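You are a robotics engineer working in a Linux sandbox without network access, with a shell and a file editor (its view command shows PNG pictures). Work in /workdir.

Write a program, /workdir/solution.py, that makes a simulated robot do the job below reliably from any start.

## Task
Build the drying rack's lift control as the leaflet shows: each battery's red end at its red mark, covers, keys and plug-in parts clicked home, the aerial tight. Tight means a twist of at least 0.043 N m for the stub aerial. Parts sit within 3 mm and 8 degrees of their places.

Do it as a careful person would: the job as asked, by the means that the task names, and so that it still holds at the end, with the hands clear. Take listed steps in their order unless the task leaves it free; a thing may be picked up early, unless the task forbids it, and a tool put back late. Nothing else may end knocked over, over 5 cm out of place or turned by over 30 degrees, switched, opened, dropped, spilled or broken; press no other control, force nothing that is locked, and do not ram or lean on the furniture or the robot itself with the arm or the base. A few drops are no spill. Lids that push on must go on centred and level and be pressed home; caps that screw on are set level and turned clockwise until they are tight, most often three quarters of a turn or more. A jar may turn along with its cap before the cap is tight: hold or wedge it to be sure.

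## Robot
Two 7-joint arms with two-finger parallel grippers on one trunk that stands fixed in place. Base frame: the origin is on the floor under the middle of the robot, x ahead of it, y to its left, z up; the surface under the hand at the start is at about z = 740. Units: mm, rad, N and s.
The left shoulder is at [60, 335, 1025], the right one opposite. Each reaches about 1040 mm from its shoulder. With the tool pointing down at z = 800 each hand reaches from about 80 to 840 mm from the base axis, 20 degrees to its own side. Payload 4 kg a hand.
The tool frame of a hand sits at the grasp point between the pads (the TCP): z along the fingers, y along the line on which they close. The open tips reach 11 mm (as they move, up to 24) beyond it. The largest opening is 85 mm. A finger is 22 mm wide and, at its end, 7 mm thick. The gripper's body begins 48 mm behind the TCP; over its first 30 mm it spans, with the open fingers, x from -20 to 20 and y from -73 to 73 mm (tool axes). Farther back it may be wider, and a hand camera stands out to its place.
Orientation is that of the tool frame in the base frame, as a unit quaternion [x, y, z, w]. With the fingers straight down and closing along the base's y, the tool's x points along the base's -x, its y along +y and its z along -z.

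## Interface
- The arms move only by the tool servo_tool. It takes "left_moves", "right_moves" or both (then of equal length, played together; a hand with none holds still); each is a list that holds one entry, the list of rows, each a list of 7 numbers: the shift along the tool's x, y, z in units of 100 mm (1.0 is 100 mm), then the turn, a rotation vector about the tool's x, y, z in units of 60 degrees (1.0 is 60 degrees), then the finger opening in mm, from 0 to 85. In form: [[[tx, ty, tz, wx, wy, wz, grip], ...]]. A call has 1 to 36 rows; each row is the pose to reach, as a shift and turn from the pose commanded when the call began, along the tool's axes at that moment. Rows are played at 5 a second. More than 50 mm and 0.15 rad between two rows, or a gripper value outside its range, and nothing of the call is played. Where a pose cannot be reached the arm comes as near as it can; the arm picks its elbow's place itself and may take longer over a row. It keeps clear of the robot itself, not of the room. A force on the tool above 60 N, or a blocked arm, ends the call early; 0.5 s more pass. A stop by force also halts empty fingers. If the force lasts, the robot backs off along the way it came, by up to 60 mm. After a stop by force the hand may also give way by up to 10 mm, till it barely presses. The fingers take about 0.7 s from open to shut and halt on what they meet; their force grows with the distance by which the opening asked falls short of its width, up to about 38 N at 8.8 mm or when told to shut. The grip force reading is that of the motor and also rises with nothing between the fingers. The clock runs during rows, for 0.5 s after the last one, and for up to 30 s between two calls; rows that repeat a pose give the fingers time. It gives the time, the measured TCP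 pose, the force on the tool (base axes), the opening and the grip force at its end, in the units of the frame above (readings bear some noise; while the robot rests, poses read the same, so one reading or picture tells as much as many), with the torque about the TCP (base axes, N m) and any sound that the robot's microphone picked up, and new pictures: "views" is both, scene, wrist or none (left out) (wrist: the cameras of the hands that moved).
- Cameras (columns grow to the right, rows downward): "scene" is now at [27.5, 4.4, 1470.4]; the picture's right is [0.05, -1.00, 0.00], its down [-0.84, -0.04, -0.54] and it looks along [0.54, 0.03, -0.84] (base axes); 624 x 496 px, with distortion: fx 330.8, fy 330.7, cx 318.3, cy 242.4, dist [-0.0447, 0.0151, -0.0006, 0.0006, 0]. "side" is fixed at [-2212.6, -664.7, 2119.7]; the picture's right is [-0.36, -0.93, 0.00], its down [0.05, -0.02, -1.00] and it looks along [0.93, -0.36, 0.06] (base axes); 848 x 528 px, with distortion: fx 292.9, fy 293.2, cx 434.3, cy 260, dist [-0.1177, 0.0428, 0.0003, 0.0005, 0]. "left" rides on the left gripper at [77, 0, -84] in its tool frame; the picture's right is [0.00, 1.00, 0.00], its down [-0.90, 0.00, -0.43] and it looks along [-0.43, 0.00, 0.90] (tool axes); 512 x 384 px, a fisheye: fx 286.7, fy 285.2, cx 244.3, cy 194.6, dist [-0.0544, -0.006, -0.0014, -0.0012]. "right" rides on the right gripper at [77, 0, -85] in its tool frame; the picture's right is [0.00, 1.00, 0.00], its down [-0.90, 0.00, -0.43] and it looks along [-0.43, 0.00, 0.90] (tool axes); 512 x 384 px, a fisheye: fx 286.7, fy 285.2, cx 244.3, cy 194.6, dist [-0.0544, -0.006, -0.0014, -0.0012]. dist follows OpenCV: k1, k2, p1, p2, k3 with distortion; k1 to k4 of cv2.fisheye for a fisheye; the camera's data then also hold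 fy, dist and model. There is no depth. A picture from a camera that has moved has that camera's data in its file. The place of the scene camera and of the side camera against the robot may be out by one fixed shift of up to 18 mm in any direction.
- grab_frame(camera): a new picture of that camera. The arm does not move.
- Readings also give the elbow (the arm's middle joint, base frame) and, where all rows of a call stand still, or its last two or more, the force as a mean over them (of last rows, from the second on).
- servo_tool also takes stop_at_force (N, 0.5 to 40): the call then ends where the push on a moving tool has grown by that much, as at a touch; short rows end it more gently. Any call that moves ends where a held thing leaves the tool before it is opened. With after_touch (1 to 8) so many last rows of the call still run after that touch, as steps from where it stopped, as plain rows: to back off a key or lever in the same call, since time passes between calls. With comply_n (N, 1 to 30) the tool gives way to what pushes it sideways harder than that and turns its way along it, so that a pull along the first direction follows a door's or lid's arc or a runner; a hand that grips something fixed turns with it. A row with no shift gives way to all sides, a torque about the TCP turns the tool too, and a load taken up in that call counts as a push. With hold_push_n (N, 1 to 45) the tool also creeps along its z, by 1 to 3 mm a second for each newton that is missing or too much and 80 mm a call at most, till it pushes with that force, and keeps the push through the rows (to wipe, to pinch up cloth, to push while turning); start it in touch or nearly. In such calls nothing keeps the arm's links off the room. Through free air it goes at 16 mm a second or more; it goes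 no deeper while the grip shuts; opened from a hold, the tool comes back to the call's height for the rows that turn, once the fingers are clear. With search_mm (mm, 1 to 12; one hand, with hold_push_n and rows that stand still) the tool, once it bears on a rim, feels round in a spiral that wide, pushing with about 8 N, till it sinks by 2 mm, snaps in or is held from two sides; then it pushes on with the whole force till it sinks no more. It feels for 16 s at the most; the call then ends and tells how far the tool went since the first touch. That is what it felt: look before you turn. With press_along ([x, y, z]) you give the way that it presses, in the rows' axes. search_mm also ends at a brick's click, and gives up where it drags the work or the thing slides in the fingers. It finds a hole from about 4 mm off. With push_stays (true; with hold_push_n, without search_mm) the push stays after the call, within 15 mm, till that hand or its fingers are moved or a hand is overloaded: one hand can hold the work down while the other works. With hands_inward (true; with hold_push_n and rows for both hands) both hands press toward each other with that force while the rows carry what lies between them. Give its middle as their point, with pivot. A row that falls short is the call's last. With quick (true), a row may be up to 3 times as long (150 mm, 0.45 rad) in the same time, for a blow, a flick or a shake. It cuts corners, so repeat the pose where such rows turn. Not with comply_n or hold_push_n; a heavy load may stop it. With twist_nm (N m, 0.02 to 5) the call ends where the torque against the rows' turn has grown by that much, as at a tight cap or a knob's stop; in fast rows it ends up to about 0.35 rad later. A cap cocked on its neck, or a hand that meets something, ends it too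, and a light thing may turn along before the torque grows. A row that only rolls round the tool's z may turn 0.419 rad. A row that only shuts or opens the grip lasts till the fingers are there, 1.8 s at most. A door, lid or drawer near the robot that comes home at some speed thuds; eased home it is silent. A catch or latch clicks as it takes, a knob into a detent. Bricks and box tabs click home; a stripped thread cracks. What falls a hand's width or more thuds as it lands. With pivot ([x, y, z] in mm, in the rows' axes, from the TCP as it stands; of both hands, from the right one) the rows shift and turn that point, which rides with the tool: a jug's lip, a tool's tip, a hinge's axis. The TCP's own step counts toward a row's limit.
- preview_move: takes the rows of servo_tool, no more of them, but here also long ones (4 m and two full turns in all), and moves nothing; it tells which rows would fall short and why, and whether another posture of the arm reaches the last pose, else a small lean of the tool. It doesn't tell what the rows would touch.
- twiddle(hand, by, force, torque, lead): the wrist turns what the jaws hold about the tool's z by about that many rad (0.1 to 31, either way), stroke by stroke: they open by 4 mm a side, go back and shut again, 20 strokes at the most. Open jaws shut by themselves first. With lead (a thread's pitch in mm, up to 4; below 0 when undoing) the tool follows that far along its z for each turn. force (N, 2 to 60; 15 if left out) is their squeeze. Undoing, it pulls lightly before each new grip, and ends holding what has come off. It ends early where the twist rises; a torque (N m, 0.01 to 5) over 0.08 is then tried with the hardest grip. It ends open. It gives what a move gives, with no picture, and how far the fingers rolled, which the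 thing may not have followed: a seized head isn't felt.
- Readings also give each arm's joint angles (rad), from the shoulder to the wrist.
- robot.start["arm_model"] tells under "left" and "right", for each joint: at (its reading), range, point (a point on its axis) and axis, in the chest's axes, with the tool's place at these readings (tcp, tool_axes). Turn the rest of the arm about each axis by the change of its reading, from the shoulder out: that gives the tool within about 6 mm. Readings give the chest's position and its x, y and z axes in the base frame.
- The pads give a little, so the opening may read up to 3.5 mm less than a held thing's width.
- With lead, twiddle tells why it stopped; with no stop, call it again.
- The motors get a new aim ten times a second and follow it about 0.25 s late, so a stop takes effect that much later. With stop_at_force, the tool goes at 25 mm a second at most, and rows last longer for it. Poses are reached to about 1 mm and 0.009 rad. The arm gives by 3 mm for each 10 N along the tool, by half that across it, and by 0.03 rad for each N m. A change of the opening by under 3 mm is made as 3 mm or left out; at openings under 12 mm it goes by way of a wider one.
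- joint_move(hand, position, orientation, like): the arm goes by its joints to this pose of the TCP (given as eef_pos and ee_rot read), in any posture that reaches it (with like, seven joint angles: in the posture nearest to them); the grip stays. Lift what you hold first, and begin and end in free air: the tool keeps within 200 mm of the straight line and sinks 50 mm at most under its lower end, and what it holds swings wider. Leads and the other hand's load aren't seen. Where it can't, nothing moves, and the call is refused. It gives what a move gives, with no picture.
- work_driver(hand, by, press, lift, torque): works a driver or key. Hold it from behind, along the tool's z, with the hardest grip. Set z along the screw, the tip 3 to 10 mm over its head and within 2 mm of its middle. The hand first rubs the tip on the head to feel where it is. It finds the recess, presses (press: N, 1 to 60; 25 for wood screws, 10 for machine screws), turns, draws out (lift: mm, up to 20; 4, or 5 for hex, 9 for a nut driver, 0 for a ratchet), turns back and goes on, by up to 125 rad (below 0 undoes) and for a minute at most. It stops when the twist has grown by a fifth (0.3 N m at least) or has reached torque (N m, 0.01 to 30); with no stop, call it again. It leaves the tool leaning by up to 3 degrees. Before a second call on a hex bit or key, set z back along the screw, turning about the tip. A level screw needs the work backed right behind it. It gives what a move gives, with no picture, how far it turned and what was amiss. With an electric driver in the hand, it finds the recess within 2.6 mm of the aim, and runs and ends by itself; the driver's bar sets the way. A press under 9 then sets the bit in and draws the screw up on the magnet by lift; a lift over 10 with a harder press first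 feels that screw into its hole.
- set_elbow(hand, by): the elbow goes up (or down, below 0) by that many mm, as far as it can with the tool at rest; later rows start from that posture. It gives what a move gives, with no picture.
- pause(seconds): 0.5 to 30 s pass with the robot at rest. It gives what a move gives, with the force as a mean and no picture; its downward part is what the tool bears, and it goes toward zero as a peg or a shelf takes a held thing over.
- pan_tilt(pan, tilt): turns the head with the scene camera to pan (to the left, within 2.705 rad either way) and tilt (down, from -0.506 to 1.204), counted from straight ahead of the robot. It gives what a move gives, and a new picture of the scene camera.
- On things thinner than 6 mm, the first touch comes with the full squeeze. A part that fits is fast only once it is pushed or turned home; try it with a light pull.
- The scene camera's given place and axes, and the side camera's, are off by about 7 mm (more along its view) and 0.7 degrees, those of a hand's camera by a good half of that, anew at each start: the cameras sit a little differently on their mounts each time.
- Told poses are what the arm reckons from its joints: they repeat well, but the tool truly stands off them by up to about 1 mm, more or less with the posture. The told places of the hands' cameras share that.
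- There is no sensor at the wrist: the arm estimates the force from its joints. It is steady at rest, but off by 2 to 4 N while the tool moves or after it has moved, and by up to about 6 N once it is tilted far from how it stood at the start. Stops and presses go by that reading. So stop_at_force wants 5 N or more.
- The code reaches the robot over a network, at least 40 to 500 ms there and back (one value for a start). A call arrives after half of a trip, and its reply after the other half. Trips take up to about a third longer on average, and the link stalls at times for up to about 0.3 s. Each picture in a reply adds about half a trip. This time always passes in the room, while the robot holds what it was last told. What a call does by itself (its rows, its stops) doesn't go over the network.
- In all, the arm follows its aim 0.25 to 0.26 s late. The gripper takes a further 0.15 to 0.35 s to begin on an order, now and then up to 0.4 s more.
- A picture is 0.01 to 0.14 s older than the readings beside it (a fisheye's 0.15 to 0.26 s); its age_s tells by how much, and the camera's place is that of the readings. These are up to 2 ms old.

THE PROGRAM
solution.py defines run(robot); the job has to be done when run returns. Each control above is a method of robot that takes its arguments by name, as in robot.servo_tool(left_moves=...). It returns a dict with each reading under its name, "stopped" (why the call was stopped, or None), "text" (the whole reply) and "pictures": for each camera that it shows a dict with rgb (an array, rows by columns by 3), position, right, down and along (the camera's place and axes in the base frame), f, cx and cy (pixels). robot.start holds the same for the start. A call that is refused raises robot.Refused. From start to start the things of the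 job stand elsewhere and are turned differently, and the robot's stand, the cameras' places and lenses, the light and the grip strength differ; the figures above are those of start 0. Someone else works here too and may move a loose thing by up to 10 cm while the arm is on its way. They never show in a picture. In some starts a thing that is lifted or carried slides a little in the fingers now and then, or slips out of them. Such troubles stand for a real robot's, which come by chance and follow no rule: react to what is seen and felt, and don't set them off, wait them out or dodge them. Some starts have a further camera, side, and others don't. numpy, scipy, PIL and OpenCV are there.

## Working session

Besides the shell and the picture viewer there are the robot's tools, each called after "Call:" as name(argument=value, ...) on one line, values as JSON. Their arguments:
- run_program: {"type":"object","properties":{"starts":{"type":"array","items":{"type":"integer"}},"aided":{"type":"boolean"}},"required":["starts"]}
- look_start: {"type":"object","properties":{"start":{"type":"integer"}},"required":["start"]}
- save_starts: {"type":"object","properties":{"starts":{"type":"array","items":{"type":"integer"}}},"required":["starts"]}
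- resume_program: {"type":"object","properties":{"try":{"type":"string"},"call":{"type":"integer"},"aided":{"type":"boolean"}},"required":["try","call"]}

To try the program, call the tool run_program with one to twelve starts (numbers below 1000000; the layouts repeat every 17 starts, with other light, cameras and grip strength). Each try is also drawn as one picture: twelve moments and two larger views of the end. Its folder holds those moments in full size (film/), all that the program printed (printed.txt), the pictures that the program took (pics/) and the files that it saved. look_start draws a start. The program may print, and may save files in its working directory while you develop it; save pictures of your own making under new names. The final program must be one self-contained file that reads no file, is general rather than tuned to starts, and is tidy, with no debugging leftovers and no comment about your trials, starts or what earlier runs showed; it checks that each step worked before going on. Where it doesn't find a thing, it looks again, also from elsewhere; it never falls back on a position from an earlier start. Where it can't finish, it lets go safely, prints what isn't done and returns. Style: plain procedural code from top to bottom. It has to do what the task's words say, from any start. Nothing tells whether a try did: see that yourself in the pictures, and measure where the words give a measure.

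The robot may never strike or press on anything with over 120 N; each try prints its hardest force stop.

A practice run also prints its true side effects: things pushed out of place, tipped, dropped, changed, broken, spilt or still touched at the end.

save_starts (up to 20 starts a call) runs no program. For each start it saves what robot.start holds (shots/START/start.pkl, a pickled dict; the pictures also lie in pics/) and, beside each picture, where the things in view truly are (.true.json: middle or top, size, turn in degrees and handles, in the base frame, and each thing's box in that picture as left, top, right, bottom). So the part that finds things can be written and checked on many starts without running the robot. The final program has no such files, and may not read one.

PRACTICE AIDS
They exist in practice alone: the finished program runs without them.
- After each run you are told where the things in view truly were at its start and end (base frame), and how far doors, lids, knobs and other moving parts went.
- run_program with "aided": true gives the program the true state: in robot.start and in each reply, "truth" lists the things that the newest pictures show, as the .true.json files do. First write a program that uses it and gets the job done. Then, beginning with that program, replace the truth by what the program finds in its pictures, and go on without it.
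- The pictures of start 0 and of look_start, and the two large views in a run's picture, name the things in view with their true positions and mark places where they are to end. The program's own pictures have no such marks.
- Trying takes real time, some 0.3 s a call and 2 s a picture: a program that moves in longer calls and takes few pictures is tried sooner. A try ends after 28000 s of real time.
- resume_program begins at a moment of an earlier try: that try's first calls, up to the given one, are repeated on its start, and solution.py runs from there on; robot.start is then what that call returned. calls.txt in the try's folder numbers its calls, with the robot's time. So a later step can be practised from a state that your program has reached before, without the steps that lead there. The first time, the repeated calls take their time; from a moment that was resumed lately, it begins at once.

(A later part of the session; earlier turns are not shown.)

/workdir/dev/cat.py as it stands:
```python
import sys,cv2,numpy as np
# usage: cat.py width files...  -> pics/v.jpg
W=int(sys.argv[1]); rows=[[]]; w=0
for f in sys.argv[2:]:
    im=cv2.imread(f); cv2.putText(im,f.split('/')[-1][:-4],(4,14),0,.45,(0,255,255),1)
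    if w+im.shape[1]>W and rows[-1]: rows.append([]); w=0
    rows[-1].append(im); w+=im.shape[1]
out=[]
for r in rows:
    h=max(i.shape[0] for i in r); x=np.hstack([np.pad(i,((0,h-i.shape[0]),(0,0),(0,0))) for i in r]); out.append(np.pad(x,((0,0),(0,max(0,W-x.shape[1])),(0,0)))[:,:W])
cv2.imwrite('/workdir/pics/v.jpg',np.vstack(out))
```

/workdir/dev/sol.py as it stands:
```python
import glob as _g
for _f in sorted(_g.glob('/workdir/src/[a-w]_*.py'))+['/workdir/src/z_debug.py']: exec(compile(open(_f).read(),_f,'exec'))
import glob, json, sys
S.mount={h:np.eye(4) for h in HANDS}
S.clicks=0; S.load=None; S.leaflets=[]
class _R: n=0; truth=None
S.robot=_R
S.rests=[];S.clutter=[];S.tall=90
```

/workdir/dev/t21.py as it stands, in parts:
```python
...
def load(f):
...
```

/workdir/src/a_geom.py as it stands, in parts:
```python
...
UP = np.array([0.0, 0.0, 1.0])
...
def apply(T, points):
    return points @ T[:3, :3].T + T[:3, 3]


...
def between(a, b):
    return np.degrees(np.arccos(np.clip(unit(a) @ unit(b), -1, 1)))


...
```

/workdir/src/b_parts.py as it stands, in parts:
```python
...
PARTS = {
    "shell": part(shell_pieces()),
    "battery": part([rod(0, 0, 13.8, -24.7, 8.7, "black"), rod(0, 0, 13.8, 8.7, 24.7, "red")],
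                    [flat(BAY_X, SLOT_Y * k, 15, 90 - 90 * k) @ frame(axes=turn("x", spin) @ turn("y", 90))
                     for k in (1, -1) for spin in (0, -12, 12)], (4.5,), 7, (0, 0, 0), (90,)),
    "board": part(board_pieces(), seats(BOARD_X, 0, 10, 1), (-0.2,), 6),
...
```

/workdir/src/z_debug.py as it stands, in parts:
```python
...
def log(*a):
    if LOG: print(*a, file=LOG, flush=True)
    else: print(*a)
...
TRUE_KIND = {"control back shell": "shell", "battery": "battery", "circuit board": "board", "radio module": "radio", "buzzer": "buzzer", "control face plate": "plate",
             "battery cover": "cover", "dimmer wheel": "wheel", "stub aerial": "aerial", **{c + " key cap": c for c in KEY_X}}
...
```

Call:
run_program(starts=[0,1,2,3], aided=true)

```text
start 0: the program ran to its end; ended at 1613 s after 581 calls; force stops 0; side effects: none; picture: runs/028_start0/film.png
truly, at the start (base frame, mm): control back shell middle [583.0, 55.0, 748.0], turned -52.0 degrees; battery middle [371.0, 180.0, 747.0], turned 112.0 degrees; battery middle [501.0, 151.0, 747.0], turned 48.0 degrees; circuit board middle [327.0, 49.0, 753.0], turned -59.0 degrees; radio module middle [442.0, -130.0, 745.0], turned -6.0 degrees; buzzer middle [385.0, -53.0, 745.0], turned 7.0 degrees; control face plate middle [486.0, -63.0, 749.0], turned -39.0 degrees; battery cover middle [743.0, -134.0, 749.0], turned 75.0 degrees; dimmer wheel middle [598.0, -154.0, 747.0], turned 104.0 degrees; stub aerial middle [642.0, -104.0, 748.0], turned 97.0 degrees; green key cap middle [455.0, 63.0, 748.0], turned 70.0 degrees; red key cap middle [715.0, -35.0, 748.0], turned 31.0 degrees; blue key cap middle [541.0, -172.0, 748.0], turned -97.0 degrees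; yellow key cap middle [564.0, -251.0, 748.0], turned -38.0 degrees; control leaflet middle [678.0, 140.0, 887.0], turned -45.0 degrees; battery rest middle [444.0, 189.0, 743.0], turned -45.0 degrees
truly, at the end (base frame, mm): control back shell middle [591.0, 57.0, 748.0], turned -50.0 degrees; circuit board middle [615.0, 30.0, 763.0], turned -50.0 degrees; control face plate middle [614.0, 31.0, 759.0], turned -50.0 degrees; battery cover middle [549.0, 107.0, 759.0], turned 131.0 degrees; dimmer wheel middle [654.0, 3.0, 776.0], turned -173.0 degrees; stub aerial middle [598.0, 69.0, 792.0], turned -109.0 degrees; green key cap middle [583.0, 51.0, 769.0], turned -140.0 degrees; red key cap middle [598.0, 32.0, 769.0], turned 40.0 degrees; blue key cap middle [613.0, 14.0, 769.0], turned -140.0 degrees; yellow key cap middle [629.0, -5.0, 769.0], turned 40.0 degrees; battery rest middle [444.0, 189.0, 743.0], turned -45.0 degrees; board rest middle [377.0, 108.0, 744.0], turned -42.0 degrees; control leaflet middle [684.0, 146.0, 887.0], turned -45.0 degrees; large gear middle [732.0, -265.0, 744.0], turned -45.0 degrees; guide roller middle [757.0, -368.0, 753.0], turned -45.0 degrees
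Trying again, as the battery is not where it was.
battery left True 2.5 [370.43 180.03 768.4 ] lean 0 call 82
battery left True 14.6 [472.39 147.23 767.9 ] lean 20 call 104
Trying again, as the battery slipped out.
battery left True 13.4 [478.93 158.22 768.39] lean 0 call 146
board left True 9.6 [327.36  48.5  760.33] lean 0 call 169
buzzer right True 2.7 [384.6  -53.39 766.43] lean 0 call 195
radio right True 9.0 [ 449.67 -131.56  767.75] lean 20 call 213
cover right True 11.0 [ 740.53 -133.95  762.85] lean 10 call 239
plate right True 7.0 [485.49 -63.53 764.63] lean 0 call 262
aerial right False 3.4 [ 643.05 -115.4   767.36] lean 9 call 281
aerial left False 22.6 [495.4   -8.71 765.76] lean 44 call 294
Trying again, as the aerial is not where it was.
aerial left False 22.0 [497.5  -10.13 765.76] lean 44 call 330
aerial left True 2.2 [508.13   0.91 766.77] lean 0 call 343
wheel right True 2.5 [ 597.9  -153.44  767.7 ] lean 0 call 384
green left False 30.9 [459.55  75.37 766.95] lean 35 call 426
green left True 4.4 [381.69 -13.63 775.35] lean 0 call 441
yellow right False 11.2 [ 575.21 -260.11  766.98] lean 35 call 461
yellow right True 4.9 [467.07  44.91 775.35] lean 0 call 473
red right False 5.6 [710.15 -37.99 767.56] lean 14 call 494
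red right False 10.8 [508.16  15.34 766.91] lean 35 call 506
red left True 6.5 [467.06  43.15 775.35] lean 0 call 519
blue right False 10.9 [ 538.58 -186.51  766.94] lean 35 call 551
blue right True 5.2 [467.33  44.03 775.35] lean 0 call 564
The lift control is built.
calls 581 clock 1613.3 cpu 119

start 1: the program ran to its end; ended at 1630 s after 677 calls; force stops 0; side effects: none; picture: runs/028_start1/film.png
truly, at the start (base frame, mm): control back shell middle [527.0, 60.0, 748.0], turned -45.0 degrees; battery middle [337.0, 222.0, 747.0], turned 38.0 degrees; battery middle [470.0, 192.0, 747.0], turned -147.0 degrees; circuit board middle [281.0, 107.0, 753.0], turned -151.0 degrees; radio module middle [476.0, -4.0, 745.0], turned -79.0 degrees; buzzer middle [432.0, 160.0, 745.0], turned -48.0 degrees; control face plate middle [527.0, -127.0, 749.0], turned -56.0 degrees; battery cover middle [667.0, -123.0, 749.0], turned -36.0 degrees; dimmer wheel middle [601.0, 77.0, 747.0], turned -34.0 degrees; stub aerial middle [650.0, -19.0, 748.0], turned 46.0 degrees; green key cap middle [407.0, 61.0, 748.0], turned -160.0 degrees; red key cap middle [694.0, -47.0, 748.0], turned 167.0 degrees; blue key cap middle [799.0, -67.0, 748.0], turned 127.0 degrees; yellow key cap middle [612.0, -240.0, 748.0], turned 3.0 degrees; control leaflet middle [642.0, 176.0, 887.0], turned -45.0 degrees; battery rest middle [408.0, 225.0, 743.0], turned -45.0 degrees
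truly, at the end (base frame, mm): control back shell middle [533.0, 59.0, 748.0], turned -46.0 degrees; circuit board middle [558.0, 34.0, 763.0], turned -46.0 degrees; control face plate middle [557.0, 34.0, 759.0], turned -46.0 degrees; battery cover middle [487.0, 106.0, 759.0], turned -46.0 degrees; dimmer wheel middle [617.0, 39.0, 747.0], turned -152.0 degrees; stub aerial middle [539.0, 71.0, 792.0], turned -42.0 degrees; green key cap middle [407.0, 61.0, 748.0], turned -160.0 degrees; red key cap middle [694.0, -47.0, 748.0], turned 167.0 degrees; yellow key cap middle [612.0, -240.0, 748.0], turned 3.0 degrees; battery rest middle [408.0, 225.0, 743.0], turned -45.0 degrees; board rest middle [342.0, 146.0, 744.0], turned -46.0 degrees; control leaflet middle [645.0, 178.0, 887.0], turned -44.0 degrees; large gear middle [697.0, -230.0, 744.0], turned -45.0 degrees; guide roller middle [721.0, -332.0, 753.0], turned -45.0 degrees
battery left True 3.6 [336.27 222.   768.48] lean 0 call 48
battery left True 9.6 [471.43 193.72 768.48] lean 0 call 70
board left True 8.9 [281.31 107.07 760.39] lean 0 call 94
buzzer left True 2.4 [432.33 160.79 766.52] lean 0 call 120
radio left True 8.5 [474.74   4.73 767.82] lean 20 call 139
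cover right True 8.3 [ 667.02 -121.76  764.77] lean 0 call 164
plate right True 7.2 [ 527.21 -125.39  764.84] lean 0 call 183
aerial right False 4.0 [643.38 -24.94 769.08] lean 9 call 208
aerial right False 16.6 [475.12 -21.92 765.86] lean 44 call 221
aerial right True 3.5 [487.19 -34.   766.87] lean 0 call 233
wheel left True 3.5 [600.75  78.45 767.8 ] lean 0 call 271
Trying again, as the wheel is not where it was.
wheel left True 3.5 [623.44  44.11 769.26] lean 7 call 336
Trying again, as the wheel does not go in.
Trying again, as the wheel is not where it was.
Trying again, as the wheel is not where it was.
wheel left True 2.5 [618.98  39.19 767.81] lean 0 call 513
Trying again, as the wheel does not go in.
wheel right True 5.0 [616.02  36.31 769.65] lean 2 call 613
Trying again, as the wheel does not go in.
Stopped, as the wheel could not be built in.  Not built in: wheel, green, yellow, red, blue.
calls 677 clock 1629.6 cpu 132

start 2: the program ran to its end; ended at 2492 s after 1114 calls; force stops 0; side effects: none; picture: runs/028_start2/film.png
truly, at the start (base frame, mm): control back shell middle [535.0, -33.0, 748.0], turned -47.0 degrees; battery middle [381.0, 192.0, 747.0], turned 88.0 degrees; battery middle [513.0, 86.0, 747.0], turned -31.0 degrees; circuit board middle [365.0, -42.0, 753.0], turned -118.0 degrees; radio module middle [226.0, 34.0, 745.0], turned -9.0 degrees; buzzer middle [289.0, 120.0, 745.0], turned -54.0 degrees; control face plate middle [459.0, -147.0, 749.0], turned 170.0 degrees; battery cover middle [700.0, -112.0, 749.0], turned -49.0 degrees; dimmer wheel middle [624.0, -332.0, 747.0], turned -146.0 degrees; stub aerial middle [677.0, -185.0, 748.0], turned 107.0 degrees; green key cap middle [616.0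, -6.0, 748.0], turned 53.0 degrees; red key cap middle [838.0, -79.0, 748.0], turned -158.0 degrees; blue key cap middle [460.0, 84.0, 748.0], turned -130.0 degrees; yellow key cap middle [618.0, -197.0, 748.0], turned -9.0 degrees; control leaflet middle [618.0, 131.0, 887.0], turned -45.0 degrees; battery rest middle [408.0, 154.0, 743.0], turned -45.0 degrees
truly, at the end (base frame, mm): control back shell middle [549.0, -26.0, 748.0], turned -44.0 degrees; circuit board middle [574.0, -50.0, 763.0], turned -44.0 degrees; control face plate middle [574.0, -50.0, 759.0], turned -44.0 degrees; battery cover middle [501.0, 19.0, 759.0], turned -43.0 degrees; dimmer wheel middle [626.0, -68.0, 779.0], turned 171.0 degrees; stub aerial middle [554.0, -14.0, 792.0], turned 99.0 degrees; green key cap middle [616.0, -6.0, 748.0], turned 53.0 degrees; red key cap middle [838.0, -79.0, 748.0], turned -158.0 degrees; blue key cap middle [460.0, 84.0, 748.0], turned -130.0 degrees; yellow key cap middle [618.0, -197.0, 748.0], turned -9.0 degrees; battery rest middle [408.0, 154.0, 743.0], turned -45.0 degrees; board rest middle [343.0, 74.0, 744.0], turned -45.0 degrees; control leaflet middle [618.0, 131.0, 887.0], turned -45.0 degrees; large gear middle [696.0, -301.0, 744.0], turned -45.0 degrees; guide roller middle [721.0, -403.0, 753.0], turned -45.0 degrees; thrust bush middle [771.0, -346.0, 744.0], turned -45.0 degrees
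battery left True 3.5 [512.53  87.01 768.4 ] lean 0 call 47
Trying again, as the battery does not go in.
battery left True 3.5 [512.13  85.92 768.39] lean 0 call 144
Trying again, as the battery does not go in.
battery left True 4.0 [512.76  85.16 768.39] lean 0 call 241
battery left True 9.6 [380.64 190.07 768.39] lean 0 call 263
board right True 9.6 [364.23 -42.19 760.41] lean 0 call 284
buzzer left True 3.5 [288.88 120.02 766.42] lean 0 call 311
radio left True 9.5 [225.5   34.03 766.42] lean 0 call 330
cover right True 6.9 [ 699.94 -112.46  764.65] lean 0 call 353
plate right True 6.6 [ 459.13 -146.92  764.63] lean 0 call 373
aerial right False 25.2 [ 674.4  -183.72  765.76] lean 44 call 398
aerial right True 2.2 [ 502.42 -121.23  766.77] lean 0 call 411
Trying again, as the aerial is not where it was.
aerial right False 7.8 [545.74  53.97 767.37] lean 9 call 556
Trying again, as the aerial is not where it was.
aerial right False 7.5 [545.91  54.49 767.37] lean 9 call 594
aerial right False 15.1 [467.43 -94.15 765.76] lean 44 call 606
aerial right True 2.2 [ 502.51 -121.68  766.77] lean 0 call 618
wheel right True 2.5 [ 624.33 -332.    767.69] lean 0 call 659
Trying again, as the wheel is not where it was.
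wheel right True 2.5 [ 619.11 -151.59  767.71] lean 0 call 722
Trying again, as the wheel does not go in.
wheel right True 2.5 [ 622.05 -152.53  767.71] lean 0 call 821
Trying again, as the wheel is not where it was.
wheel right True 2.5 [666.5  -59.45 767.71] lean 0 call 886
Trying again, as the wheel does not go in.
wheel right True 2.5 [666.93 -60.53 767.71] lean 0 call 986
Trying again, as the wheel is not where it was.
wheel right True 2.5 [670.46 -56.76 767.71] lean 0 call 1084
Trying again, as the wheel is not where it was.
Stopped, as the wheel could not be built in.  Not built in: wheel, green, yellow, red, blue.
calls 1114 clock 2491.6 cpu 216

start 3: the program ran to its end; ended at 2271 s after 898 calls; force stops 0; side effects: none; picture: runs/028_start3/film.png
truly, at the start (base frame, mm): control back shell middle [515.0, 20.0, 748.0], turned -90.0 degrees; battery middle [513.0, 228.0, 751.0], turned -101.0 degrees; battery middle [570.0, 246.0, 751.0], turned -143.0 degrees; circuit board middle [376.0, 228.0, 758.0], turned 52.0 degrees; radio module middle [439.0, 86.0, 745.0], turned -160.0 degrees; buzzer middle [364.0, 173.0, 745.0], turned 93.0 degrees; control face plate middle [376.0, -86.0, 749.0], turned -67.0 degrees; battery cover middle [548.0, -156.0, 749.0], turned 96.0 degrees; dimmer wheel middle [445.0, 135.0, 747.0], turned -156.0 degrees; stub aerial middle [499.0, -234.0, 748.0], turned -27.0 degrees; green key cap middle [573.0, -84.0, 748.0], turned 169.0 degrees; red key cap middle [456.0, -107.0, 748.0], turned -64.0 degrees; blue key cap middle [584.0, 165.0, 748.0], turned -105.0 degrees; yellow key cap middle [353.0, -216.0, 748.0], turned -63.0 degrees; battery rest middle [535.0, 223.0, 743.0], turned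 -101.0 degrees; board rest middle [445.0, 210.0, 744.0], turned -90.0 degrees
truly, at the end (base frame, mm): control back shell middle [529.0, 26.0, 748.0], turned -91.0 degrees; circuit board middle [528.0, -9.0, 763.0], turned -90.0 degrees; control face plate middle [528.0, -9.0, 759.0], turned -91.0 degrees; battery cover middle [529.0, 91.0, 759.0], turned 89.0 degrees; dimmer wheel middle [604.0, -41.0, 747.0], turned 35.0 degrees; stub aerial middle [541.0, 31.0, 792.0], turned -66.0 degrees; green key cap middle [579.0, -98.0, 748.0], turned -164.0 degrees; red key cap middle [456.0, -107.0, 748.0], turned -64.0 degrees; blue key cap middle [584.0, 165.0, 748.0], turned -105.0 degrees; yellow key cap middle [353.0, -216.0, 748.0], turned -63.0 degrees; guide roller middle [375.0, -395.0, 753.0], turned -90.0 degrees; large gear middle [430.0, -305.0, 744.0], turned -90.0 degrees; thrust bush middle [450.0, -390.0, 744.0], turned -90.0 degrees; board rest middle [446.0, 209.0, 744.0], turned -90.0 degrees; cable drum middle [535.0, -305.0, 757.0], turned -90.0 degrees; pinion shaft middle [540.0, -390.0, 781.0], turned -90.0 degrees
battery left True 6.6 [569.43 246.43 773.61] lean 0 call 40
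battery left True 10.6 [512.52 229.15 772.97] lean 1 call 63
board left True 12.9 [378.54 235.52 767.2 ] lean 24 call 84
Trying again, as the fingers missed the board.
board left True 10.6 [381.62 226.19 767.09] lean 8 call 126
buzzer left True 10.6 [428.73  98.19 766.39] lean 0 call 149
radio left True 8.7 [440.88  84.14 771.13] lean 4 call 169
Trying again, as the radio does not go in.
radio left True 9.6 [451.38  86.99 767.74] lean 20 call 265
cover right True 8.0 [ 548.73 -156.31  764.64] lean 0 call 295
plate right True 6.6 [375.99 -86.2  764.62] lean 0 call 315
aerial right False 4.4 [ 489.51 -229.26  767.37] lean 9 call 334
aerial right False 25.1 [421.56 -57.9  765.76] lean 44 call 346
Trying again, as the right hand did not get there.
aerial right False 29.4 [423.35 -57.39 765.76] lean 44 call 398
Trying again, as the right hand did not get there.
aerial left False 3.9 [422.57 -43.84 767.36] lean 9 call 448
aerial right False 32.1 [403.79  41.03 765.76] lean 44 call 460
aerial left True 3.2 [421.27  39.72 766.77] lean 0 call 474
wheel left True 3.5 [456.47 135.44 767.7 ] lean 0 call 510
Trying again, as the wheel is not where it was.
Trying again, as the wheel is not where it was.
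wheel left True 16.4 [556.01 -75.87 772.1 ] lean 25 call 600
Trying again, as the fingers missed the wheel.
wheel right True 2.5 [565.1  -84.15 767.71] lean 0 call 638
Trying again, as the wheel does not go in.
wheel right True 3.5 [562.2  -80.52 767.7 ] lean 0 call 734
Trying again, as the wheel is not where it was.
wheel right True 7.2 [595.1  -39.82 769.05] lean 20 call 830
Trying again, as the wheel does not go in.
Stopped, as the wheel could not be built in.  Not built in: wheel, green, yellow, red, blue.
calls 898 clock 2270.7 cpu 180
```

```bash
cd /workdir; cat > dev/lg.sh <<'E'
#!/bin/bash
# lg.sh run from to : log lines between two patterns, without calls
f=/workdir/runs/$1/log.txt; sed -n "/$2/,/${3:-NOTHING}/p" $f | grep -v '^  #' | grep -v '  locate\|  slide\|  lag' | cut -c1-${4:-150}
E
chmod +x dev/lg.sh; dev/lg.sh 028_start0 "STEP aerial" "STEP yellow"; dev/lg.sh 028_start1 "STEP wheel" | head -60
```

```text
STEP aerial 277
  inspect aerial 0.29 shift [ 0.54 -0.77  0.  ] turn [-0.  -0.   0.6] z 11.6 ERR [-0.  -1.3 -0.6] tilt 99
aerial right False 3.4 [ 643.05 -115.4   767.36] lean 9 call 281
  relocate aerial 0.35 shift [ 0.36 -0.72  0.  ] turn [-0.   -0.   -0.34] z 11.6 ERR [ 0.4 -2.  -0.6] tilt 99
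  hold aerial 0.58 shift [-3.25 -0.04  2.38] turn [0.01 1.86 0.37] z 40.1 ERR [-1.6 -0.9 -3.9] tilt 99
aerial left False 22.6 [495.4   -8.71 765.76] lean 44 call 294
  relocate aerial 0.31 shift [4.26 1.14 0.01] turn [ 0.   -0.   -1.27] z 11.6 ERR [ 2.4  2.8 -0.6] tilt 99
TROUBLE the aerial is not where it was
  inspect aerial 0.33 shift [ 0.14 -0.76 -0.01] turn [ 0.   -0.    0.72] z 11.6 ERR [ 0.5 -0.  -0.6] tilt 99
aerial left False 22.0 [497.5  -10.13 765.76] lean 44 call 330
  relocate aerial 0.32 shift [2.02 3.01 0.01] turn [ 0.   -0.   -0.04] z 11.6 ERR [ 2.5  3.  -0.6] tilt 99
  hold aerial 0.40 shift [-0.99 -0.4  -0.04] turn [-0.15 -0.51 -0.21] z 28.9 ERR [ 0.   0.5 -3. ] tilt 1
aerial left True 2.2 [508.13   0.91 766.77] lean 0 call 343
  relocate aerial 0.28 shift [ 1.21  0.16 -0.  ] turn [-0.   -0.   -0.04] z -0.0 ERR [ 2.3  2.1 -0.8] tilt 0
  sweep [10.23 10.23 10.23  9.21  8.48 10.01 10.23 10.23 10.23 10.23 10.23 10.23 10.23 10.23 10.23 10.23 10.23 10.23 10.23 10.23 10.23 10.23 10.23] 0 
  hold aerial 0.51 shift [-2.65 -0.01 -0.01] turn [ 0.18 -0.46  0.03] z 57.1 ERR [-0.1  0.7 -0.7] tilt 0
  relocate shell 0.50 shift [-0.27  0.32  0.01] turn [-0.   -0.    0.01] z 0.0 ERR [-0.2  0.9 -0. ] tilt 0
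  engage aerial [0. 0.] [ 0.52 -0.21  3.17] 0
  sweep [12.74 12.74 11.2   8.19  7.41  8.89 12.57 12.74 12.74 12.74 12.74 12.74 12.74 12.74 12.74 12.74 12.74 12.74 12.74 12.74 12.74 12.74 12.74] 5 
  follow shell 0.51 shift [0.09 2.52 0.02] turn [0.   0.   0.17] z 0.0 ERR [-0.1  0.4  0. ] tilt 0
  follow shell 0.60 shift [0.17 0.08 0.  ] turn [ 0.01  0.01 -0.13] z 0.0 ERR [0.1 1.5 0. ] tilt 0
  follow shell 0.57 shift [ 0.21 -0.09 -0.  ] turn [ 0.01  0.01 -0.01] z 0.0 ERR [0.3 1.4 0. ] tilt 0
  follow shell 0.63 shift [-0.24  0.1  -0.02] turn [ 0.01  0.01 -0.01] z 0.0 ERR [ 0.   1.5 -0. ] tilt 0
  follow shell 0.65 shift [0.   0.12 0.03] turn [ 0.  0. -0.] z 0.1 ERR [0.  1.6 0. ] tilt 0
  follow shell 0.64 shift [ 0.74 -0.63 -0.01] turn [ 0.01  0.01 -0.01] z 0.0 ERR [-0.2  1.   0. ] tilt 0
  follow shell 0.40 shift [ 0.53 -0.6   0.07] turn [-0.01  0.    0.74] z 0.1 ERR [-0.7  0.4  0.1] tilt 0
STEP wheel 378
  inspect wheel 0.45 shift [ 0.19  0.39 -0.03] turn [-0.    0.    1.47] z -0.0 ERR [-0.1  0.6 -0.3] tilt 0
wheel right True 2.5 [ 597.9  -153.44  767.7 ] lean 0 call 384
  relocate wheel 0.65 shift [-0.09 -0.74 -0.  ] turn [-0.    0.    1.47] z -0.0 ERR [-0.2 -0.2 -0.3] tilt 0
  hold wheel 0.68 shift [-2.55 -0.21  2.74] turn [-0.01 -0.11  0.  ] z 54.8 ERR [-0.2 -2.6 -3.6] tilt 0
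  relocate shell 0.57 shift [0.88 0.13 0.01] turn [-0.01  0.   -0.39] z 0.1 ERR [-0.8 -0.5  0.1] tilt 0
  engage wheel [0. 0.] [0.64 0.78 5.17] 0
  engage wheel [0. 0.] [0.34 0.38 5.37] 0
  engage wheel [-0.25 -0.25] [0.14 0.78 5.27] 0
  engage wheel [-0.25 -0.25] [0.24 1.28 5.17] 0
  engage wheel [-0.25 -0.25] [-0.26 -0.52  5.17] 0
  engage wheel [-0.75  0.25] [-0.56 -0.32  5.07] 0
  engage wheel [ 0.75 -0.5 ] [ 1.24 -0.92 -1.23] 0
  press wheel [ 0.84 -1.02 -1.33] 0
  follow shell 0.54 shift [0.73 0.53 0.02] turn [-0.01 -0.    0.31] z 0.1 ERR [-0.1  0.1  0.1] tilt 0
  thumb wheel 25 [ 0.54 -1.06  1.68] 0
  thumb wheel 38 [ 3.34 -0.46  0.98] 1
STEP green 420
  inspect green 0.55 shift [-0.06 -0.74 -0.  ] turn [-0.    0.    0.12] z 7.9 ERR [-0.4 -0.7 -0.6] tilt 90
  dimple green 0.61 0.01
green left False 30.9 [459.55  75.37 766.95] lean 35 call 426
  relocate green 0.77 shift [-0.03 -0.66  0.  ] turn [-0.   -0.    1.07] z 7.9 ERR [-0.4 -1.4 -0.6] tilt 90
  hold green 0.84 shift [-0.14 -0.12  0.13] turn [-0.   -1.38 -0.07] z 30.0 ERR [-0.8 -0.2 -2.2] tilt 0
green left True 4.4 [381.69 -13.63 775.35] lean 0 call 441
  relocate green 0.71 shift [-0.47 -0.26 -0.  ] turn [ 0.   -0.   -0.46] z -0.0 ERR [-0.8  0.1 -0.1] tilt 0
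  dimple green 0.12 -0.04
  hold green 0.68 shift [0.19 0.02 0.1 ] turn [ 0.01  1.21 -0.01] z 49.1 ERR [ 0.3  1.6 -1. ] tilt 0
  relocate shell 0.64 shift [ 1.28  1.77 -0.01] turn [0.   0.   0.38] z 0.1 ERR [0.2 0.8 0.1] tilt 0
  engage green [0. 0.] [ 0.33 -0.57 -0.03] 1
  press green [ 0.33 -0.57 -0.03] 1
STEP yellow 455
STEP wheel 267
  inspect wheel 0.20 shift [-1.11  0.46 -0.03] turn [-0.   -0.   -1.88] z -0.0 ERR [-0.2  1.4 -0.2] tilt 0
wheel left True 3.5 [600.75  78.45 767.8 ] lean 0 call 271
  relocate wheel 0.59 shift [ 0.79 -0.47 -0.  ] turn [-0.   -0.   -0.62] z -0.0 ERR [ 0.5  1.  -0.2] tilt 0
  hold wheel 0.67 shift [-3.32 -0.07  5.52] turn [ 0.   -0.09 -0.  ] z 51.3 ERR [-1.7 -1.9 -6. ] tilt 0
  relocate shell 0.47 shift [ 0.55 -0.45 -0.05] turn [-0.   -0.   -2.04] z 0.2 ERR [0.5 0.6 0.3] tilt 0
  engage wheel [0. 0.] [0.19 0.36 2.61] 0
  press wheel [ 0.19 -0.34  1.61] 0
  follow shell 0.45 shift [ 0.2  -0.1  -0.06] turn [-0.   -0.   -0.04] z 0.2 ERR [0.7 0.5 0.3] tilt 0
  thumb wheel 25 [ -0.25   0.23 -15.61] 0
  thumb wheel 38 [  0.45   0.33 -15.81] 0
  thumb wheel 40 [  1.45  -0.37 -16.11] 0
  inspect wheel 0.01 shift [-3.32 -3.18  4.  ] turn [-2.85  3.19  5.71] z 32.2 ERR [-31.6 -33.7  32. ] tilt 180
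TROUBLE the wheel is not where it was
  inspect wheel 0.20 shift [-0.03 -0.46  1.6 ] turn [-6.3  -3.58 -0.06] z 1.7 ERR [0.7 0.8 1.4] tilt 180
wheel left True 3.5 [623.44  44.11 769.26] lean 7 call 336
  relocate wheel 0.49 shift [-0.19 -1.31 -0.  ] turn [0.   0.   1.65] z 1.7 ERR [ 0.6 -0.5  1.4] tilt 180
  hold wheel 0.58 shift [-2.   -0.12  0.04] turn [ 0.03 -6.08 -0.01] z 56.8 ERR [ 1.   1.  -1.5] tilt 175
  relocate shell 0.67 shift [-0.32 -0.25 -0.05] turn [ 0.   -0.01 -0.04] z 0.1 ERR [-0.3  0.7  0.2] tilt 0
  engage wheel [0. 0.] [ 0.32 -0.34  6.89] 0
  engage wheel [-0.25  0.25] [0.22 0.76 6.99] 0
  engage wheel [-0.5  0. ] [-0.88 -0.34  7.09] 0
  engage wheel [-0.25  0.25] [-0.88  0.96  6.99] 0
  engage wheel [0. 0.] [-1.68  0.26  6.89] 0
  engage wheel [0. 0.] [ 0.32 -0.04  6.79] 0
  engage wheel [ 0. -1.] [ 0.42 -1.04  6.99] 0
  engage wheel [1.25 0.25] [2.22 0.46 6.79] 0
  engage wheel [-0.5  0. ] [0.32 0.06 6.99] 0
  engage wheel [-0.5 -1. ] [ 0.72 -0.34  6.99] 0
  engage wheel [-0.5 -1. ] [-0.08 -1.34  7.19] 0
  engage wheel [1. 1.] [1.82 0.26 6.99] 0
  engage wheel [-0.5   0.25] [ 1.42 -0.64  7.09] 0
  engage wheel [-0.5   0.25] [-0.78  0.36  6.79] 0
  engage wheel [0.75 1.25] [0.32 1.66 6.99] 0
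  engage wheel [-1. -1.] [-1.98 -0.04  6.99] 0
TROUBLE the wheel does not go in
  hold wheel 0.47 shift [-0.16 -0.11  0.09] turn [ 0.01 -0.09  0.  ] z 31.0 ERR [ 0.6  1.6 -2.3] tilt 169
  inspect wheel 0.13 shift [-1.15  1.   -0.02] turn [ 0.   -0.   -2.01] z 0.0 ERR [-0.6  2.4 -0.2] tilt 180
TROUBLE the wheel is not where it was
  inspect wheel 0.10 shift [-1.42  0.58 -0.01] turn [ 0.   -0.   -0.73] z 0.0 ERR [-0.5  2.1 -0.2] tilt 180
TROUBLE the wheel is not where it was
  inspect wheel 0.18 shift [-0.56 -0.49 -0.02] turn [ 0.   -0.    0.34] z 0.0 ERR [-0.   1.2 -0.2] tilt 180
wheel left True 2.5 [618.98  39.19 767.81] lean 0 call 513
  relocate wheel 0.51 shift [ 0.44  0.07 -0.  ] turn [-0.   0.  -0.2] z 0.0 ERR [ 0.4  1.3 -0.2] tilt 180
  hold wheel 0.70 shift [-1.71  0.09  2.85] turn [-0.02  0.06 -0.01] z 54.4 ERR [-1.6 -0.  -2.8] tilt 180
  relocate shell 0.28 shift [-0.45 -0.63 -0.02] turn [-0.   -0.    0.14] z 0.1 ERR [0.6 0.6 0.2] tilt 0
  engage wheel [0. 0.] [0.49 0.13 5.3 ] 0
  engage wheel [-0.25  0.  ] [0.19 0.23 5.3 ] 0
  engage wheel [-0.5  -0.25] [0.69 0.13 5.4 ] 0
  engage wheel [-0.5  -0.25] [0.49 0.43 5.4 ] 0
  engage wheel [-0.5  -0.25] [0.89 0.23 5.4 ] 0
  engage wheel [-0.5  -0.25] [1.39 0.33 5.4 ] 0
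  engage wheel [-0.5  -0.25] [ 1.09 -0.07  5.2 ] 0
  engage wheel [-0.5  -0.25] [2.09 0.33 5.3 ] 0
  engage wheel [-0.5  -0.25] [-0.41 -0.57  5.2 ] 0
  engage wheel [-0.75  0.5 ] [-1.31  0.13  5.3 ] 0
  engage wheel [-0.5   0.75] [-0.51  0.93  5.3 ] 0
  engage wheel [ 0.25 -1.  ] [ 0.09 -0.67  5.4 ] 0
  engage wheel [ 0.75 -1.25] [ 0.09 -1.37  5.3 ] 0
  engage wheel [0.25 1.5 ] [-0.21  1.53  5.6 ] 0
```

```bash
cd /workdir/dev; export OMP_NUM_THREADS=1 OPENBLAS_NUM_THREADS=1; cat > t24.py <<'E'
from sol import *
# true in-hand displacement against what was expected, tool axes
for f in sorted(sum([glob.glob('../runs/%s/*_hold_*.pkl'%a) for a in sys.argv[1:]],[])):
    d=pickle.load(open(f,'rb')); p=PARTS[d['kind']]; R=d['views'][0]['tool'][:3,:3]
    L=[t for t in d['truth'] or [] if TRUE_KIND.get(t['name'])==d['kind']]
    if not L: continue
    c=apply(d['before'],(p.low+p.high)/2); t=min(L,key=lambda t:norm(c-t['centre'])); c2=apply(d['T'],(p.low+p.high)/2)
    e=(t['centre']-c)@R; e2=(t['centre']-c2)@R
    tilt=between(d['before'][:3,2],UP)
    if norm(e)>2.2 or norm(e2)>2.2 or (d['kind']!='battery' and abs(tilt-t['tilt'])>3):
        print(f[8:-4],'true-expected',e.round(1),'true-fit',e2.round(1),'tilt exp %.0f fit %.0f true %s'%(tilt,between(d['T'][:3,2],UP),t['tilt']),'g',d['views'][0]['opening'])
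E
python3 t24.py '028*'
```

```text
028_start0/155_hold_battery true-expected [ 2.6  0.9 -0.3] true-fit [ 2.   0.7 -0.2] tilt exp 90 fit 89 true 47 g 13.9
028_start0/290_hold_aerial true-expected [-0.8  0.1 -0.8] true-fit [ 2.4  0.2 -3.6] tilt exp 99 fit 101 true 99 g 18.5
028_start0/339_hold_aerial true-expected [ 1.4 -0.  -1.9] true-fit [ 2.3  0.4 -1.9] tilt exp 0 fit 0 true 1 g 18.5
028_start0/352_hold_aerial true-expected [-3.2  0.2 -0.7] true-fit [-0.7  0.2 -0.7] tilt exp 0 fit 1 true 0 g 18.0
028_start0/392_hold_wheel true-expected [-0.1  0.4 -0.8] true-fit [ 2.5  0.6 -3.6] tilt exp 0 fit 0 true 0 g 19.9
028_start0/437_hold_green true-expected [ 1.2 -0.4 -1.8] true-fit [ 1.3 -0.3 -1.9] tilt exp 0 fit 1 true 0 g 16.1
028_start1/281_hold_wheel true-expected [-0.8 -0.2 -0.4] true-fit [ 2.5 -0.1 -6. ] tilt exp 0 fit 0 true 0 g 19.4
028_start1/345_hold_wheel true-expected [-0.6 -0.2 -1.4] true-fit [ 1.4 -0.  -1.5] tilt exp 0 fit 6 true 175 g 20.2
028_start1/396_hold_wheel true-expected [ 2.  -0.5 -1.8] true-fit [ 2.1 -0.3 -1.9] tilt exp 7 fit 7 true 169 g 20.2
028_start1/522_hold_wheel true-expected [-0.2  0.4  0.1] true-fit [ 1.6  0.4 -2.8] tilt exp 0 fit 0 true 180 g 19.1
028_start1/573_hold_wheel true-expected [ 2.6 -0.6 -3.4] true-fit [ 3.  -0.6 -3.4] tilt exp 0 fit 0 true 180 g 18.7
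028_start1/621_hold_wheel true-expected [-0.9  1.8  0.9] true-fit [ 1.5  1.6 -2. ] tilt exp 0 fit 0 true 178 g 18.7
028_start1/672_hold_wheel true-expected [ 1.3  0.4 -2.6] true-fit [ 1.   0.5 -2.8] tilt exp 1 fit 2 true 179 g 18.7
028_start2/1092_hold_wheel true-expected [ 0.8 -0.1 -1.1] true-fit [ 2.7 -0.2 -4.1] tilt exp 0 fit 0 true 180 g 19.6
028_start2/407_hold_aerial true-expected [ 1.6  0.5 -1.3] true-fit [ 2.6  0.7 -1.4] tilt exp 0 fit 1 true 1 g 18.4
028_start2/421_hold_aerial true-expected [-0.3 -0.3 -1.3] true-fit [ 2.  -0.3 -4.4] tilt exp 0 fit 2 true 0 g 18.0
028_start2/614_hold_aerial true-expected [ 1.7  0.  -0.3] true-fit [ 2.2  0.3 -0.5] tilt exp 0 fit 1 true 1 g 18.4
028_start2/668_hold_wheel true-expected [ 0.6 -0.3 -0.9] true-fit [ 2.5 -0.2 -3.8] tilt exp 0 fit 1 true 0 g 19.6
028_start2/730_hold_wheel true-expected [ 0.5 -0.2 -0.8] true-fit [ 2.8 -0.2 -3.6] tilt exp 0 fit 0 true 180 g 18.4
028_start2/782_hold_wheel true-expected [ 3.6 -0.3 -3.5] true-fit [ 3.  -0.1 -3.7] tilt exp 0 fit 0 true 180 g 18.4
028_start2/829_hold_wheel true-expected [ 0.6 -0.5 -0.8] true-fit [ 3.  -0.5 -3.7] tilt exp 0 fit 0 true 180 g 19.6
028_start2/894_hold_wheel true-expected [ 0.1  0.  -0.2] true-fit [ 0.3  0.1 -0.4] tilt exp 0 fit 6 true 180 g 20.1
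028_start2/946_hold_wheel true-expected [ 0.7 -0.  -1. ] true-fit [ 0.7  0.1 -1.1] tilt exp 0 fit 1 true 174 g 20.1
028_start2/994_hold_wheel true-expected [ 0.8 -0.5 -0.6] true-fit [ 2.8 -0.4 -3.6] tilt exp 0 fit 0 true 180 g 19.2
028_start3/177_hold_radio true-expected [ 1.  -0.3  1.3] true-fit [ 0.5 -0.1  1.3] tilt exp 0 fit 0 true 23 g 14.0
028_start3/228_hold_radio true-expected [1.7 0.6 1.1] true-fit [1.7 0.7 1.1] tilt exp 23 fit 24 true 5 g 14.0
028_start3/470_hold_aerial true-expected [ 1.3  0.1 -1.7] true-fit [ 1.7  0.2 -1.9] tilt exp 0 fit 1 true 0 g 18.4
028_start3/518_hold_wheel true-expected [ 1.2  1.1 -1.4] true-fit [ 3.2  1.1 -4.3] tilt exp 0 fit 0 true 0 g 19.7
028_start3/647_hold_wheel true-expected [ 2.  -0.3 -1. ] true-fit [ 3.9  0.  -3.7] tilt exp 0 fit 0 true 178 g 19.7
028_start3/698_hold_wheel true-expected [ 3.   0.6 -4. ] true-fit [ 3.2  0.4 -4. ] tilt exp 0 fit 1 true 179 g 19.7
028_start3/744_hold_wheel true-expected [ 2.   0.1 -0.6] true-fit [ 3.7 -0.  -3.4] tilt exp 0 fit 0 true 180 g 19.2
028_start3/840_hold_wheel true-expected [ 1.9  0.  -1.4] true-fit [ 2.2 -0.  -1.6] tilt exp 0 fit 1 true 180 g 19.2
028_start3/891_hold_wheel true-expected [ 1.3  0.8 -1.7] true-fit [ 1.6  0.7 -1.7] tilt exp 1 fit 0 true 180 g 19.2
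```

```bash
cd /workdir; python3 dev/cat.py 1200 runs/028_start1/*_wheel.jpg; ls runs/028_start1/*_wheel.jpg
```

```text
runs/028_start1/271_inspect_wheel.jpg
runs/028_start1/274_relocate_wheel.jpg
runs/028_start1/281_hold_wheel.jpg
runs/028_start1/299_inspect_wheel.jpg
runs/028_start1/336_inspect_wheel.jpg
runs/028_start1/339_relocate_wheel.jpg
runs/028_start1/345_hold_wheel.jpg
runs/028_start1/396_hold_wheel.jpg
runs/028_start1/435_inspect_wheel.jpg
runs/028_start1/474_inspect_wheel.jpg
runs/028_start1/513_inspect_wheel.jpg
runs/028_start1/515_relocate_wheel.jpg
runs/028_start1/522_hold_wheel.jpg
runs/028_start1/573_hold_wheel.jpg
runs/028_start1/613_inspect_wheel.jpg
runs/028_start1/615_relocate_wheel.jpg
runs/028_start1/621_hold_wheel.jpg
runs/028_start1/672_hold_wheel.jpg
```

View /workdir/pics/v.jpg

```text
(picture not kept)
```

```bash
cd /workdir; dev/lg.sh 028_start2 "STEP battery" "STEP board" | grep -v "engage" ; dev/lg.sh 028_start2 "STEP battery" "STEP board" | grep engage | sed -n '1,5p;33,35p'; echo; dev/lg.sh 028_start2 "STEP aerial" "STEP wheel" | cut -c1-120 | awk '!/follow/ || ++n%5==1'; echo; sed -n '/call 104/,/slipped/p' runs/028_start0/log.txt | cut -c1-190
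```

```text
STEP battery 43
  inspect battery 0.46 shift [-0.09  0.36  0.02] turn [-0.   -0.   -0.88] z 7.0 ERR [-0.5  1.  -0.6] tilt 0
battery left True 3.5 [512.53  87.01 768.4 ] lean 0 call 47
  relocate battery 0.65 shift [-0.8   0.08 -0.  ] turn [-0.   -0.    0.64] z 6.9 ERR [-1.3  1.1 -0.6] tilt 0
  hold battery 0.75 shift [ 0.2  -0.23 -0.06] turn [ 0.01  0.77 -0.54] z 44.6 ERR [-1.4  0.9 -0.9] tilt 0
  relocate shell 0.68 shift [-0.81  0.27 -0.02] turn [-0.   -0.    0.09] z 0.0 ERR [-0.3  0.1 -0. ] tilt 0
TROUBLE the battery does not go in
  hold battery 0.71 shift [-0.15  0.11  0.11] turn [-0.01  0.19  0.15] z 36.9 ERR [-1.4  1.  -0.6] tilt 1
  inspect battery 0.40 shift [0.12 0.06 0.  ] turn [-0.   -0.    0.11] z 6.9 ERR [-0.9 -0.1 -0.6] tilt 0
battery left True 3.5 [512.13  85.92 768.39] lean 0 call 144
  relocate battery 0.58 shift [-0.62  0.08 -0.  ] turn [-0.   -0.   -0.53] z 6.9 ERR [-1.5 -0.  -0.6] tilt 0
  hold battery 0.64 shift [-0.44 -0.03 -0.16] turn [ 0.01  0.75 -0.39] z 44.5 ERR [-1.9  0.2 -0. ] tilt 1
  relocate shell 0.67 shift [-1.45 -0.32 -0.01] turn [ 0.   -0.   -0.47] z 0.0 ERR [-1.4 -0.7  0. ] tilt 0
TROUBLE the battery does not go in
  hold battery 0.74 shift [-0.1  -0.06  0.04] turn [-0.02  0.38  0.02] z 36.5 ERR [-1.5  0.8 -1.1] tilt 1
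  inspect battery 0.48 shift [0.03 0.33 0.  ] turn [-0.   -0.   -0.57] z 6.9 ERR [-0.2  1.2 -0.6] tilt 0
battery left True 4.0 [512.76  85.16 768.39] lean 0 call 241
  relocate battery 0.61 shift [-0.71 -0.11 -0.  ] turn [-0.   -0.    0.18] z 6.9 ERR [-0.9  1.  -0.6] tilt 0
  hold battery 0.62 shift [-0.15  0.08 -0.12] turn [ 0.01  0.5  -0.5 ] z 43.6 ERR [-1.1  0.4 -1. ] tilt 0
  relocate shell 0.65 shift [-0.95  0.22 -0.03] turn [ 0.   -0.    0.01] z 0.1 ERR [-0.7 -0.6  0. ] tilt 0
  press battery [-0.41 -0.74 -0.02] 0
  follow shell 0.65 shift [-0.08 -0.67 -0.03] turn [-0.   -0.    0.07] z 0.1 ERR [-0.8 -0.3  0. ] tilt 0
  thumb battery 25 [-1.83 -0.11  0.16] 0
STEP battery 259
  inspect battery 0.45 shift [-0.58 -0.46 -0.  ] turn [ 0.    0.   -0.04] z 6.9 ERR [-0.4 -1.9 -0.6] tilt 0
battery left True 9.6 [380.64 190.07 768.39] lean 0 call 263
  relocate battery 0.52 shift [ 0.39  0.95 -0.  ] turn [-0.    0.    0.79] z 6.9 ERR [ 0.  -1.  -0.6] tilt 0
  hold battery 0.70 shift [-0.69 -0.04  0.  ] turn [-0.01  0.18 -0.03] z 44.1 ERR [-0.1 -0.4 -0.4] tilt 11
  relocate shell 0.51 shift [-0.05  0.55  0.01] turn [ 0.    0.   -0.06] z 0.1 ERR [-0.9  0.3  0. ] tilt 0
  press battery [ 0.89 -0.38 -0.12] 0
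  follow shell 0.44 shift [ 0.4  -0.01 -0.01] turn [ 0.   -0.    0.01] z 0.0 ERR [-0.5  0.2  0. ] tilt 0
  thumb battery 25 [-0.58  0.23  0.56] 0
STEP board 280
  engage battery [0. 0.] [-0.52  0.02  5.59] 0
  engage battery [0.25 0.  ] [-0.72 -0.18  5.69] 0
  engage battery [0.5 0. ] [-0.72 -1.18  5.19] 0
  engage battery [0.5 0. ] [0.28 0.12 5.39] 0
  engage battery [ 0.5 -0.5] [ 0.58 -0.18  5.69] 0
  engage battery [0. 0.] [-0.71 -0.04  4.98] 0
  engage battery [0. 0.] [1.29 0.52 4.08] 0

STEP aerial 393
  inspect aerial 0.31 shift [ 0.08 -0.04  0.  ] turn [-0.  -0.  -0.2] z 11.6 ERR [ 0.6 -0.5 -0.6] tilt 99
aerial right False 25.2 [ 674.4  -183.72  765.76] lean 44 call 398
  relocate aerial 0.38 shift [ 0.47 -0.51  0.  ] turn [-0.    0.   -0.15] z 11.6 ERR [ 1.1 -0.9 -0.6] tilt 99
  hold aerial 0.49 shift [-1.06 -0.09  0.02] turn [-0.4  -0.13 -0.53] z 28.9 ERR [-0.5 -0.7 -2.9] tilt 1
aerial right True 2.2 [ 502.42 -121.23  766.77] lean 0 call 411
  relocate aerial 0.26 shift [ 0.94  0.42 -0.  ] turn [-0.   -0.    2.97] z -0.0 ERR [ 0.4  0.2 -0.8] tilt 0
  sweep [10.23 10.23 10.23 10.23 10.23 10.23 10.23 10.23 10.23 10.23 10.23 10.23 10.23 10.23 10.23 10.23 10.23 10.23 10.
  hold aerial 0.53 shift [-2.63  0.05  3.08] turn [-0.22 -1.44 -0.  ] z 55.4 ERR [ 1.8 -0.9 -4.4] tilt 0
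  relocate shell 0.73 shift [-0.69  0.59 -0.  ] turn [-0.   -0.   -0.18] z 0.1 ERR [ 0.1 -0.3  0.1] tilt 0
  engage aerial [0. 0.] [0.09 0.35 3.  ] 0
  sweep [16.62 16.62 16.62 16.62 16.62 16.62 16.62 16.62 16.62 16.62 16.62 16.62 16.62 16.62 16.62 16.62 16.62 16.62 16.
  follow shell 0.66 shift [-0.28 -0.28  0.03] turn [-0.   -0.    0.03] z 0.2 ERR [-0.1 -0.6  0.1] tilt 0
  follow shell 0.31 shift [-0.21  0.1  -0.01] turn [-0.   -0.    0.04] z 0.2 ERR [ 0.1 -0.5  0.2] tilt 0
  follow shell 0.29 shift [0.12 0.41 0.  ] turn [-0.   -0.    0.06] z 0.2 ERR [ 0.  -0.3  0.2] tilt 0
  follow shell 0.30 shift [-0.21 -0.02  0.  ] turn [-0.   -0.   -0.05] z 0.2 ERR [ 0.1 -0.4  0.2] tilt 0
  follow shell 0.42 shift [-0.04  0.07  0.01] turn [-0.   -0.   -0.01] z 0.2 ERR [ 0.2 -0.5  0.2] tilt 0
  follow shell 0.41 shift [-0.28 -0.16  0.01] turn [-0.   -0.   -0.03] z 0.2 ERR [-0.1 -0.4  0.2] tilt 0
  inspect aerial 0.01 shift [ 0.71 -2.31  0.98] turn [-1.61 -1.59 -1.09] z 29.2 ERR [ -0.9 -60.3  44.4] tilt 99
TROUBLE the aerial is not where it was
  inspect aerial 0.17 shift [-0.53 -0.51 -0.01] turn [0.   0.   1.19] z 11.6 ERR [ 0.  -0.3 -0.6] tilt 99
aerial right False 7.8 [545.74  53.97 767.37] lean 9 call 556
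  relocate aerial 0.15 shift [-2.67  3.53 -0.  ] turn [0.   0.   5.97] z 11.6 ERR [-1.4  3.9 -0.6] tilt 99
TROUBLE the aerial is not where it was
  inspect aerial 0.21 shift [-0.43  0.29 -0.  ] turn [0.  0.  0.9] z 11.6 ERR [ 0.1  0.2 -0.6] tilt 99
aerial right False 7.5 [545.91  54.49 767.37] lean 9 call 594
  relocate aerial 0.18 shift [ 0.09 -0.52 -0.  ] turn [ 0.   0.  -0.7] z 11.6 ERR [ 0.  -0.4 -0.6] tilt 99
  hold aerial 0.49 shift [ 0.76 -0.13 -0.24] turn [-0.01  6.4  -0.02] z 42.7 ERR [-0.3  1.7 -1.1] tilt 99
aerial right False 15.1 [467.43 -94.15 765.76] lean 44 call 606
  relocate aerial 0.40 shift [ 0.6  -1.79  0.  ] turn [-0.   -0.   -0.57] z 11.6 ERR [-0.6  0.3 -0.6] tilt 99
  hold aerial 0.48 shift [-0.56 -0.12  0.11] turn [-0.47 -0.12 -0.62] z 28.8 ERR [ 0.2 -0.9 -2.1] tilt 1
aerial right True 2.2 [ 502.51 -121.68  766.77] lean 0 call 618
  relocate aerial 0.29 shift [ 0.49  0.06 -0.  ] turn [0.   0.   3.23] z -0.0 ERR [ 0.  -0.6 -0.8] tilt 0
  sweep [10.23 10.23 10.23 10.23 10.23 10.23 10.23 10.23 10.23 10.23 10.23 10.23 10.23 10.23 10.23 10.23 10.23 10.23 10.
  hold aerial 0.46 shift [-0.94 -0.05  0.31] turn [ 0.03 -0.16 -0.02] z 57.7 ERR [ 1.1 -1.  -1.1] tilt 0
  relocate shell 0.75 shift [0.03 0.21 0.01] turn [-0. -0.  0.] z 0.1 ERR [ 0.2 -0.2  0.1] tilt 0
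  engage aerial [0. 0.] [-0.23 -0.02  2.67] 0
  sweep [12.74 12.74 12.74 12.74 12.74 12.74 12.74 12.74 12.74 12.74 12.74 12.74 12.74 12.74 12.74 12.74 12.74 12.74 12.
  follow shell 0.63 shift [-2.02  0.68  0.03] turn [-0.   -0.    0.11] z 0.2 ERR [ 0.2 -0.6  0.1] tilt 0
  follow shell 0.50 shift [-0.72 -1.62  0.03] turn [-0.01 -0.   -0.4 ] z 0.3 ERR [-0.6 -1.   0.3] tilt 0
STEP wheel 655

battery left True 14.6 [472.39 147.23 767.9 ] lean 20 call 104
  #105 servo l 17  [473.1, 147.3, 812.9] F [0.2, 1.8, -0.3] g 62.4 el [304, 150, 1317] q [0.7 0.8 0.2 1.5 0.1 1.1 0.5]
  #106 grab_frame {'camera': 'left'}
  relocate battery 0.40 shift [ 0.29 -0.69 -0.  ] turn [-0.    0.   -4.19] z 8.5 ERR [-0.9  0.2  0.9] tilt 50
  #107 servo l 2  [473.1, 145.9, 789.3] F [-0.4, 1.1, -1.0] g 62.4 el [312, 143, 1306] q [0.7 0.8 0.1 1.5 0.1 1.  0.5]
  #108 servo l 6 {'stop_at_force': 12} [472.7, 146.6, 767.3] F [1.2, 0.2, -0.1] g 62.4 el [320, 137, 1294] q [0.7 0.9 0.1 1.6 0.1 1.  0.5]
  #109 servo l 6  [473.1, 146.0, 770.2] F [0.7, 0.5, 3.4] g 48.7 el [318, 137, 1296] q [0.7 0.9 0.1 1.6 0.1 1.  0.5]
  #110 servo l 4  [472.5, 146.4, 785.2] F [0.3, 2.2, -0.9] g 37.2 el [312, 144, 1306] q [0.7 0.8 0.1 1.6 0.1 1.  0.5] stopped in row 3 (left hand): the held thing left the tool; the commande
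  #111 servo l 17  [550.1, 113.3, 807.2] F [0.4, 1.2, -0.4] g 0.0 el [344, 243, 1323] q [ 0.3  0.8 -0.3  1.6  0.4  0.8  1.7]
TROUBLE the battery slipped out
```

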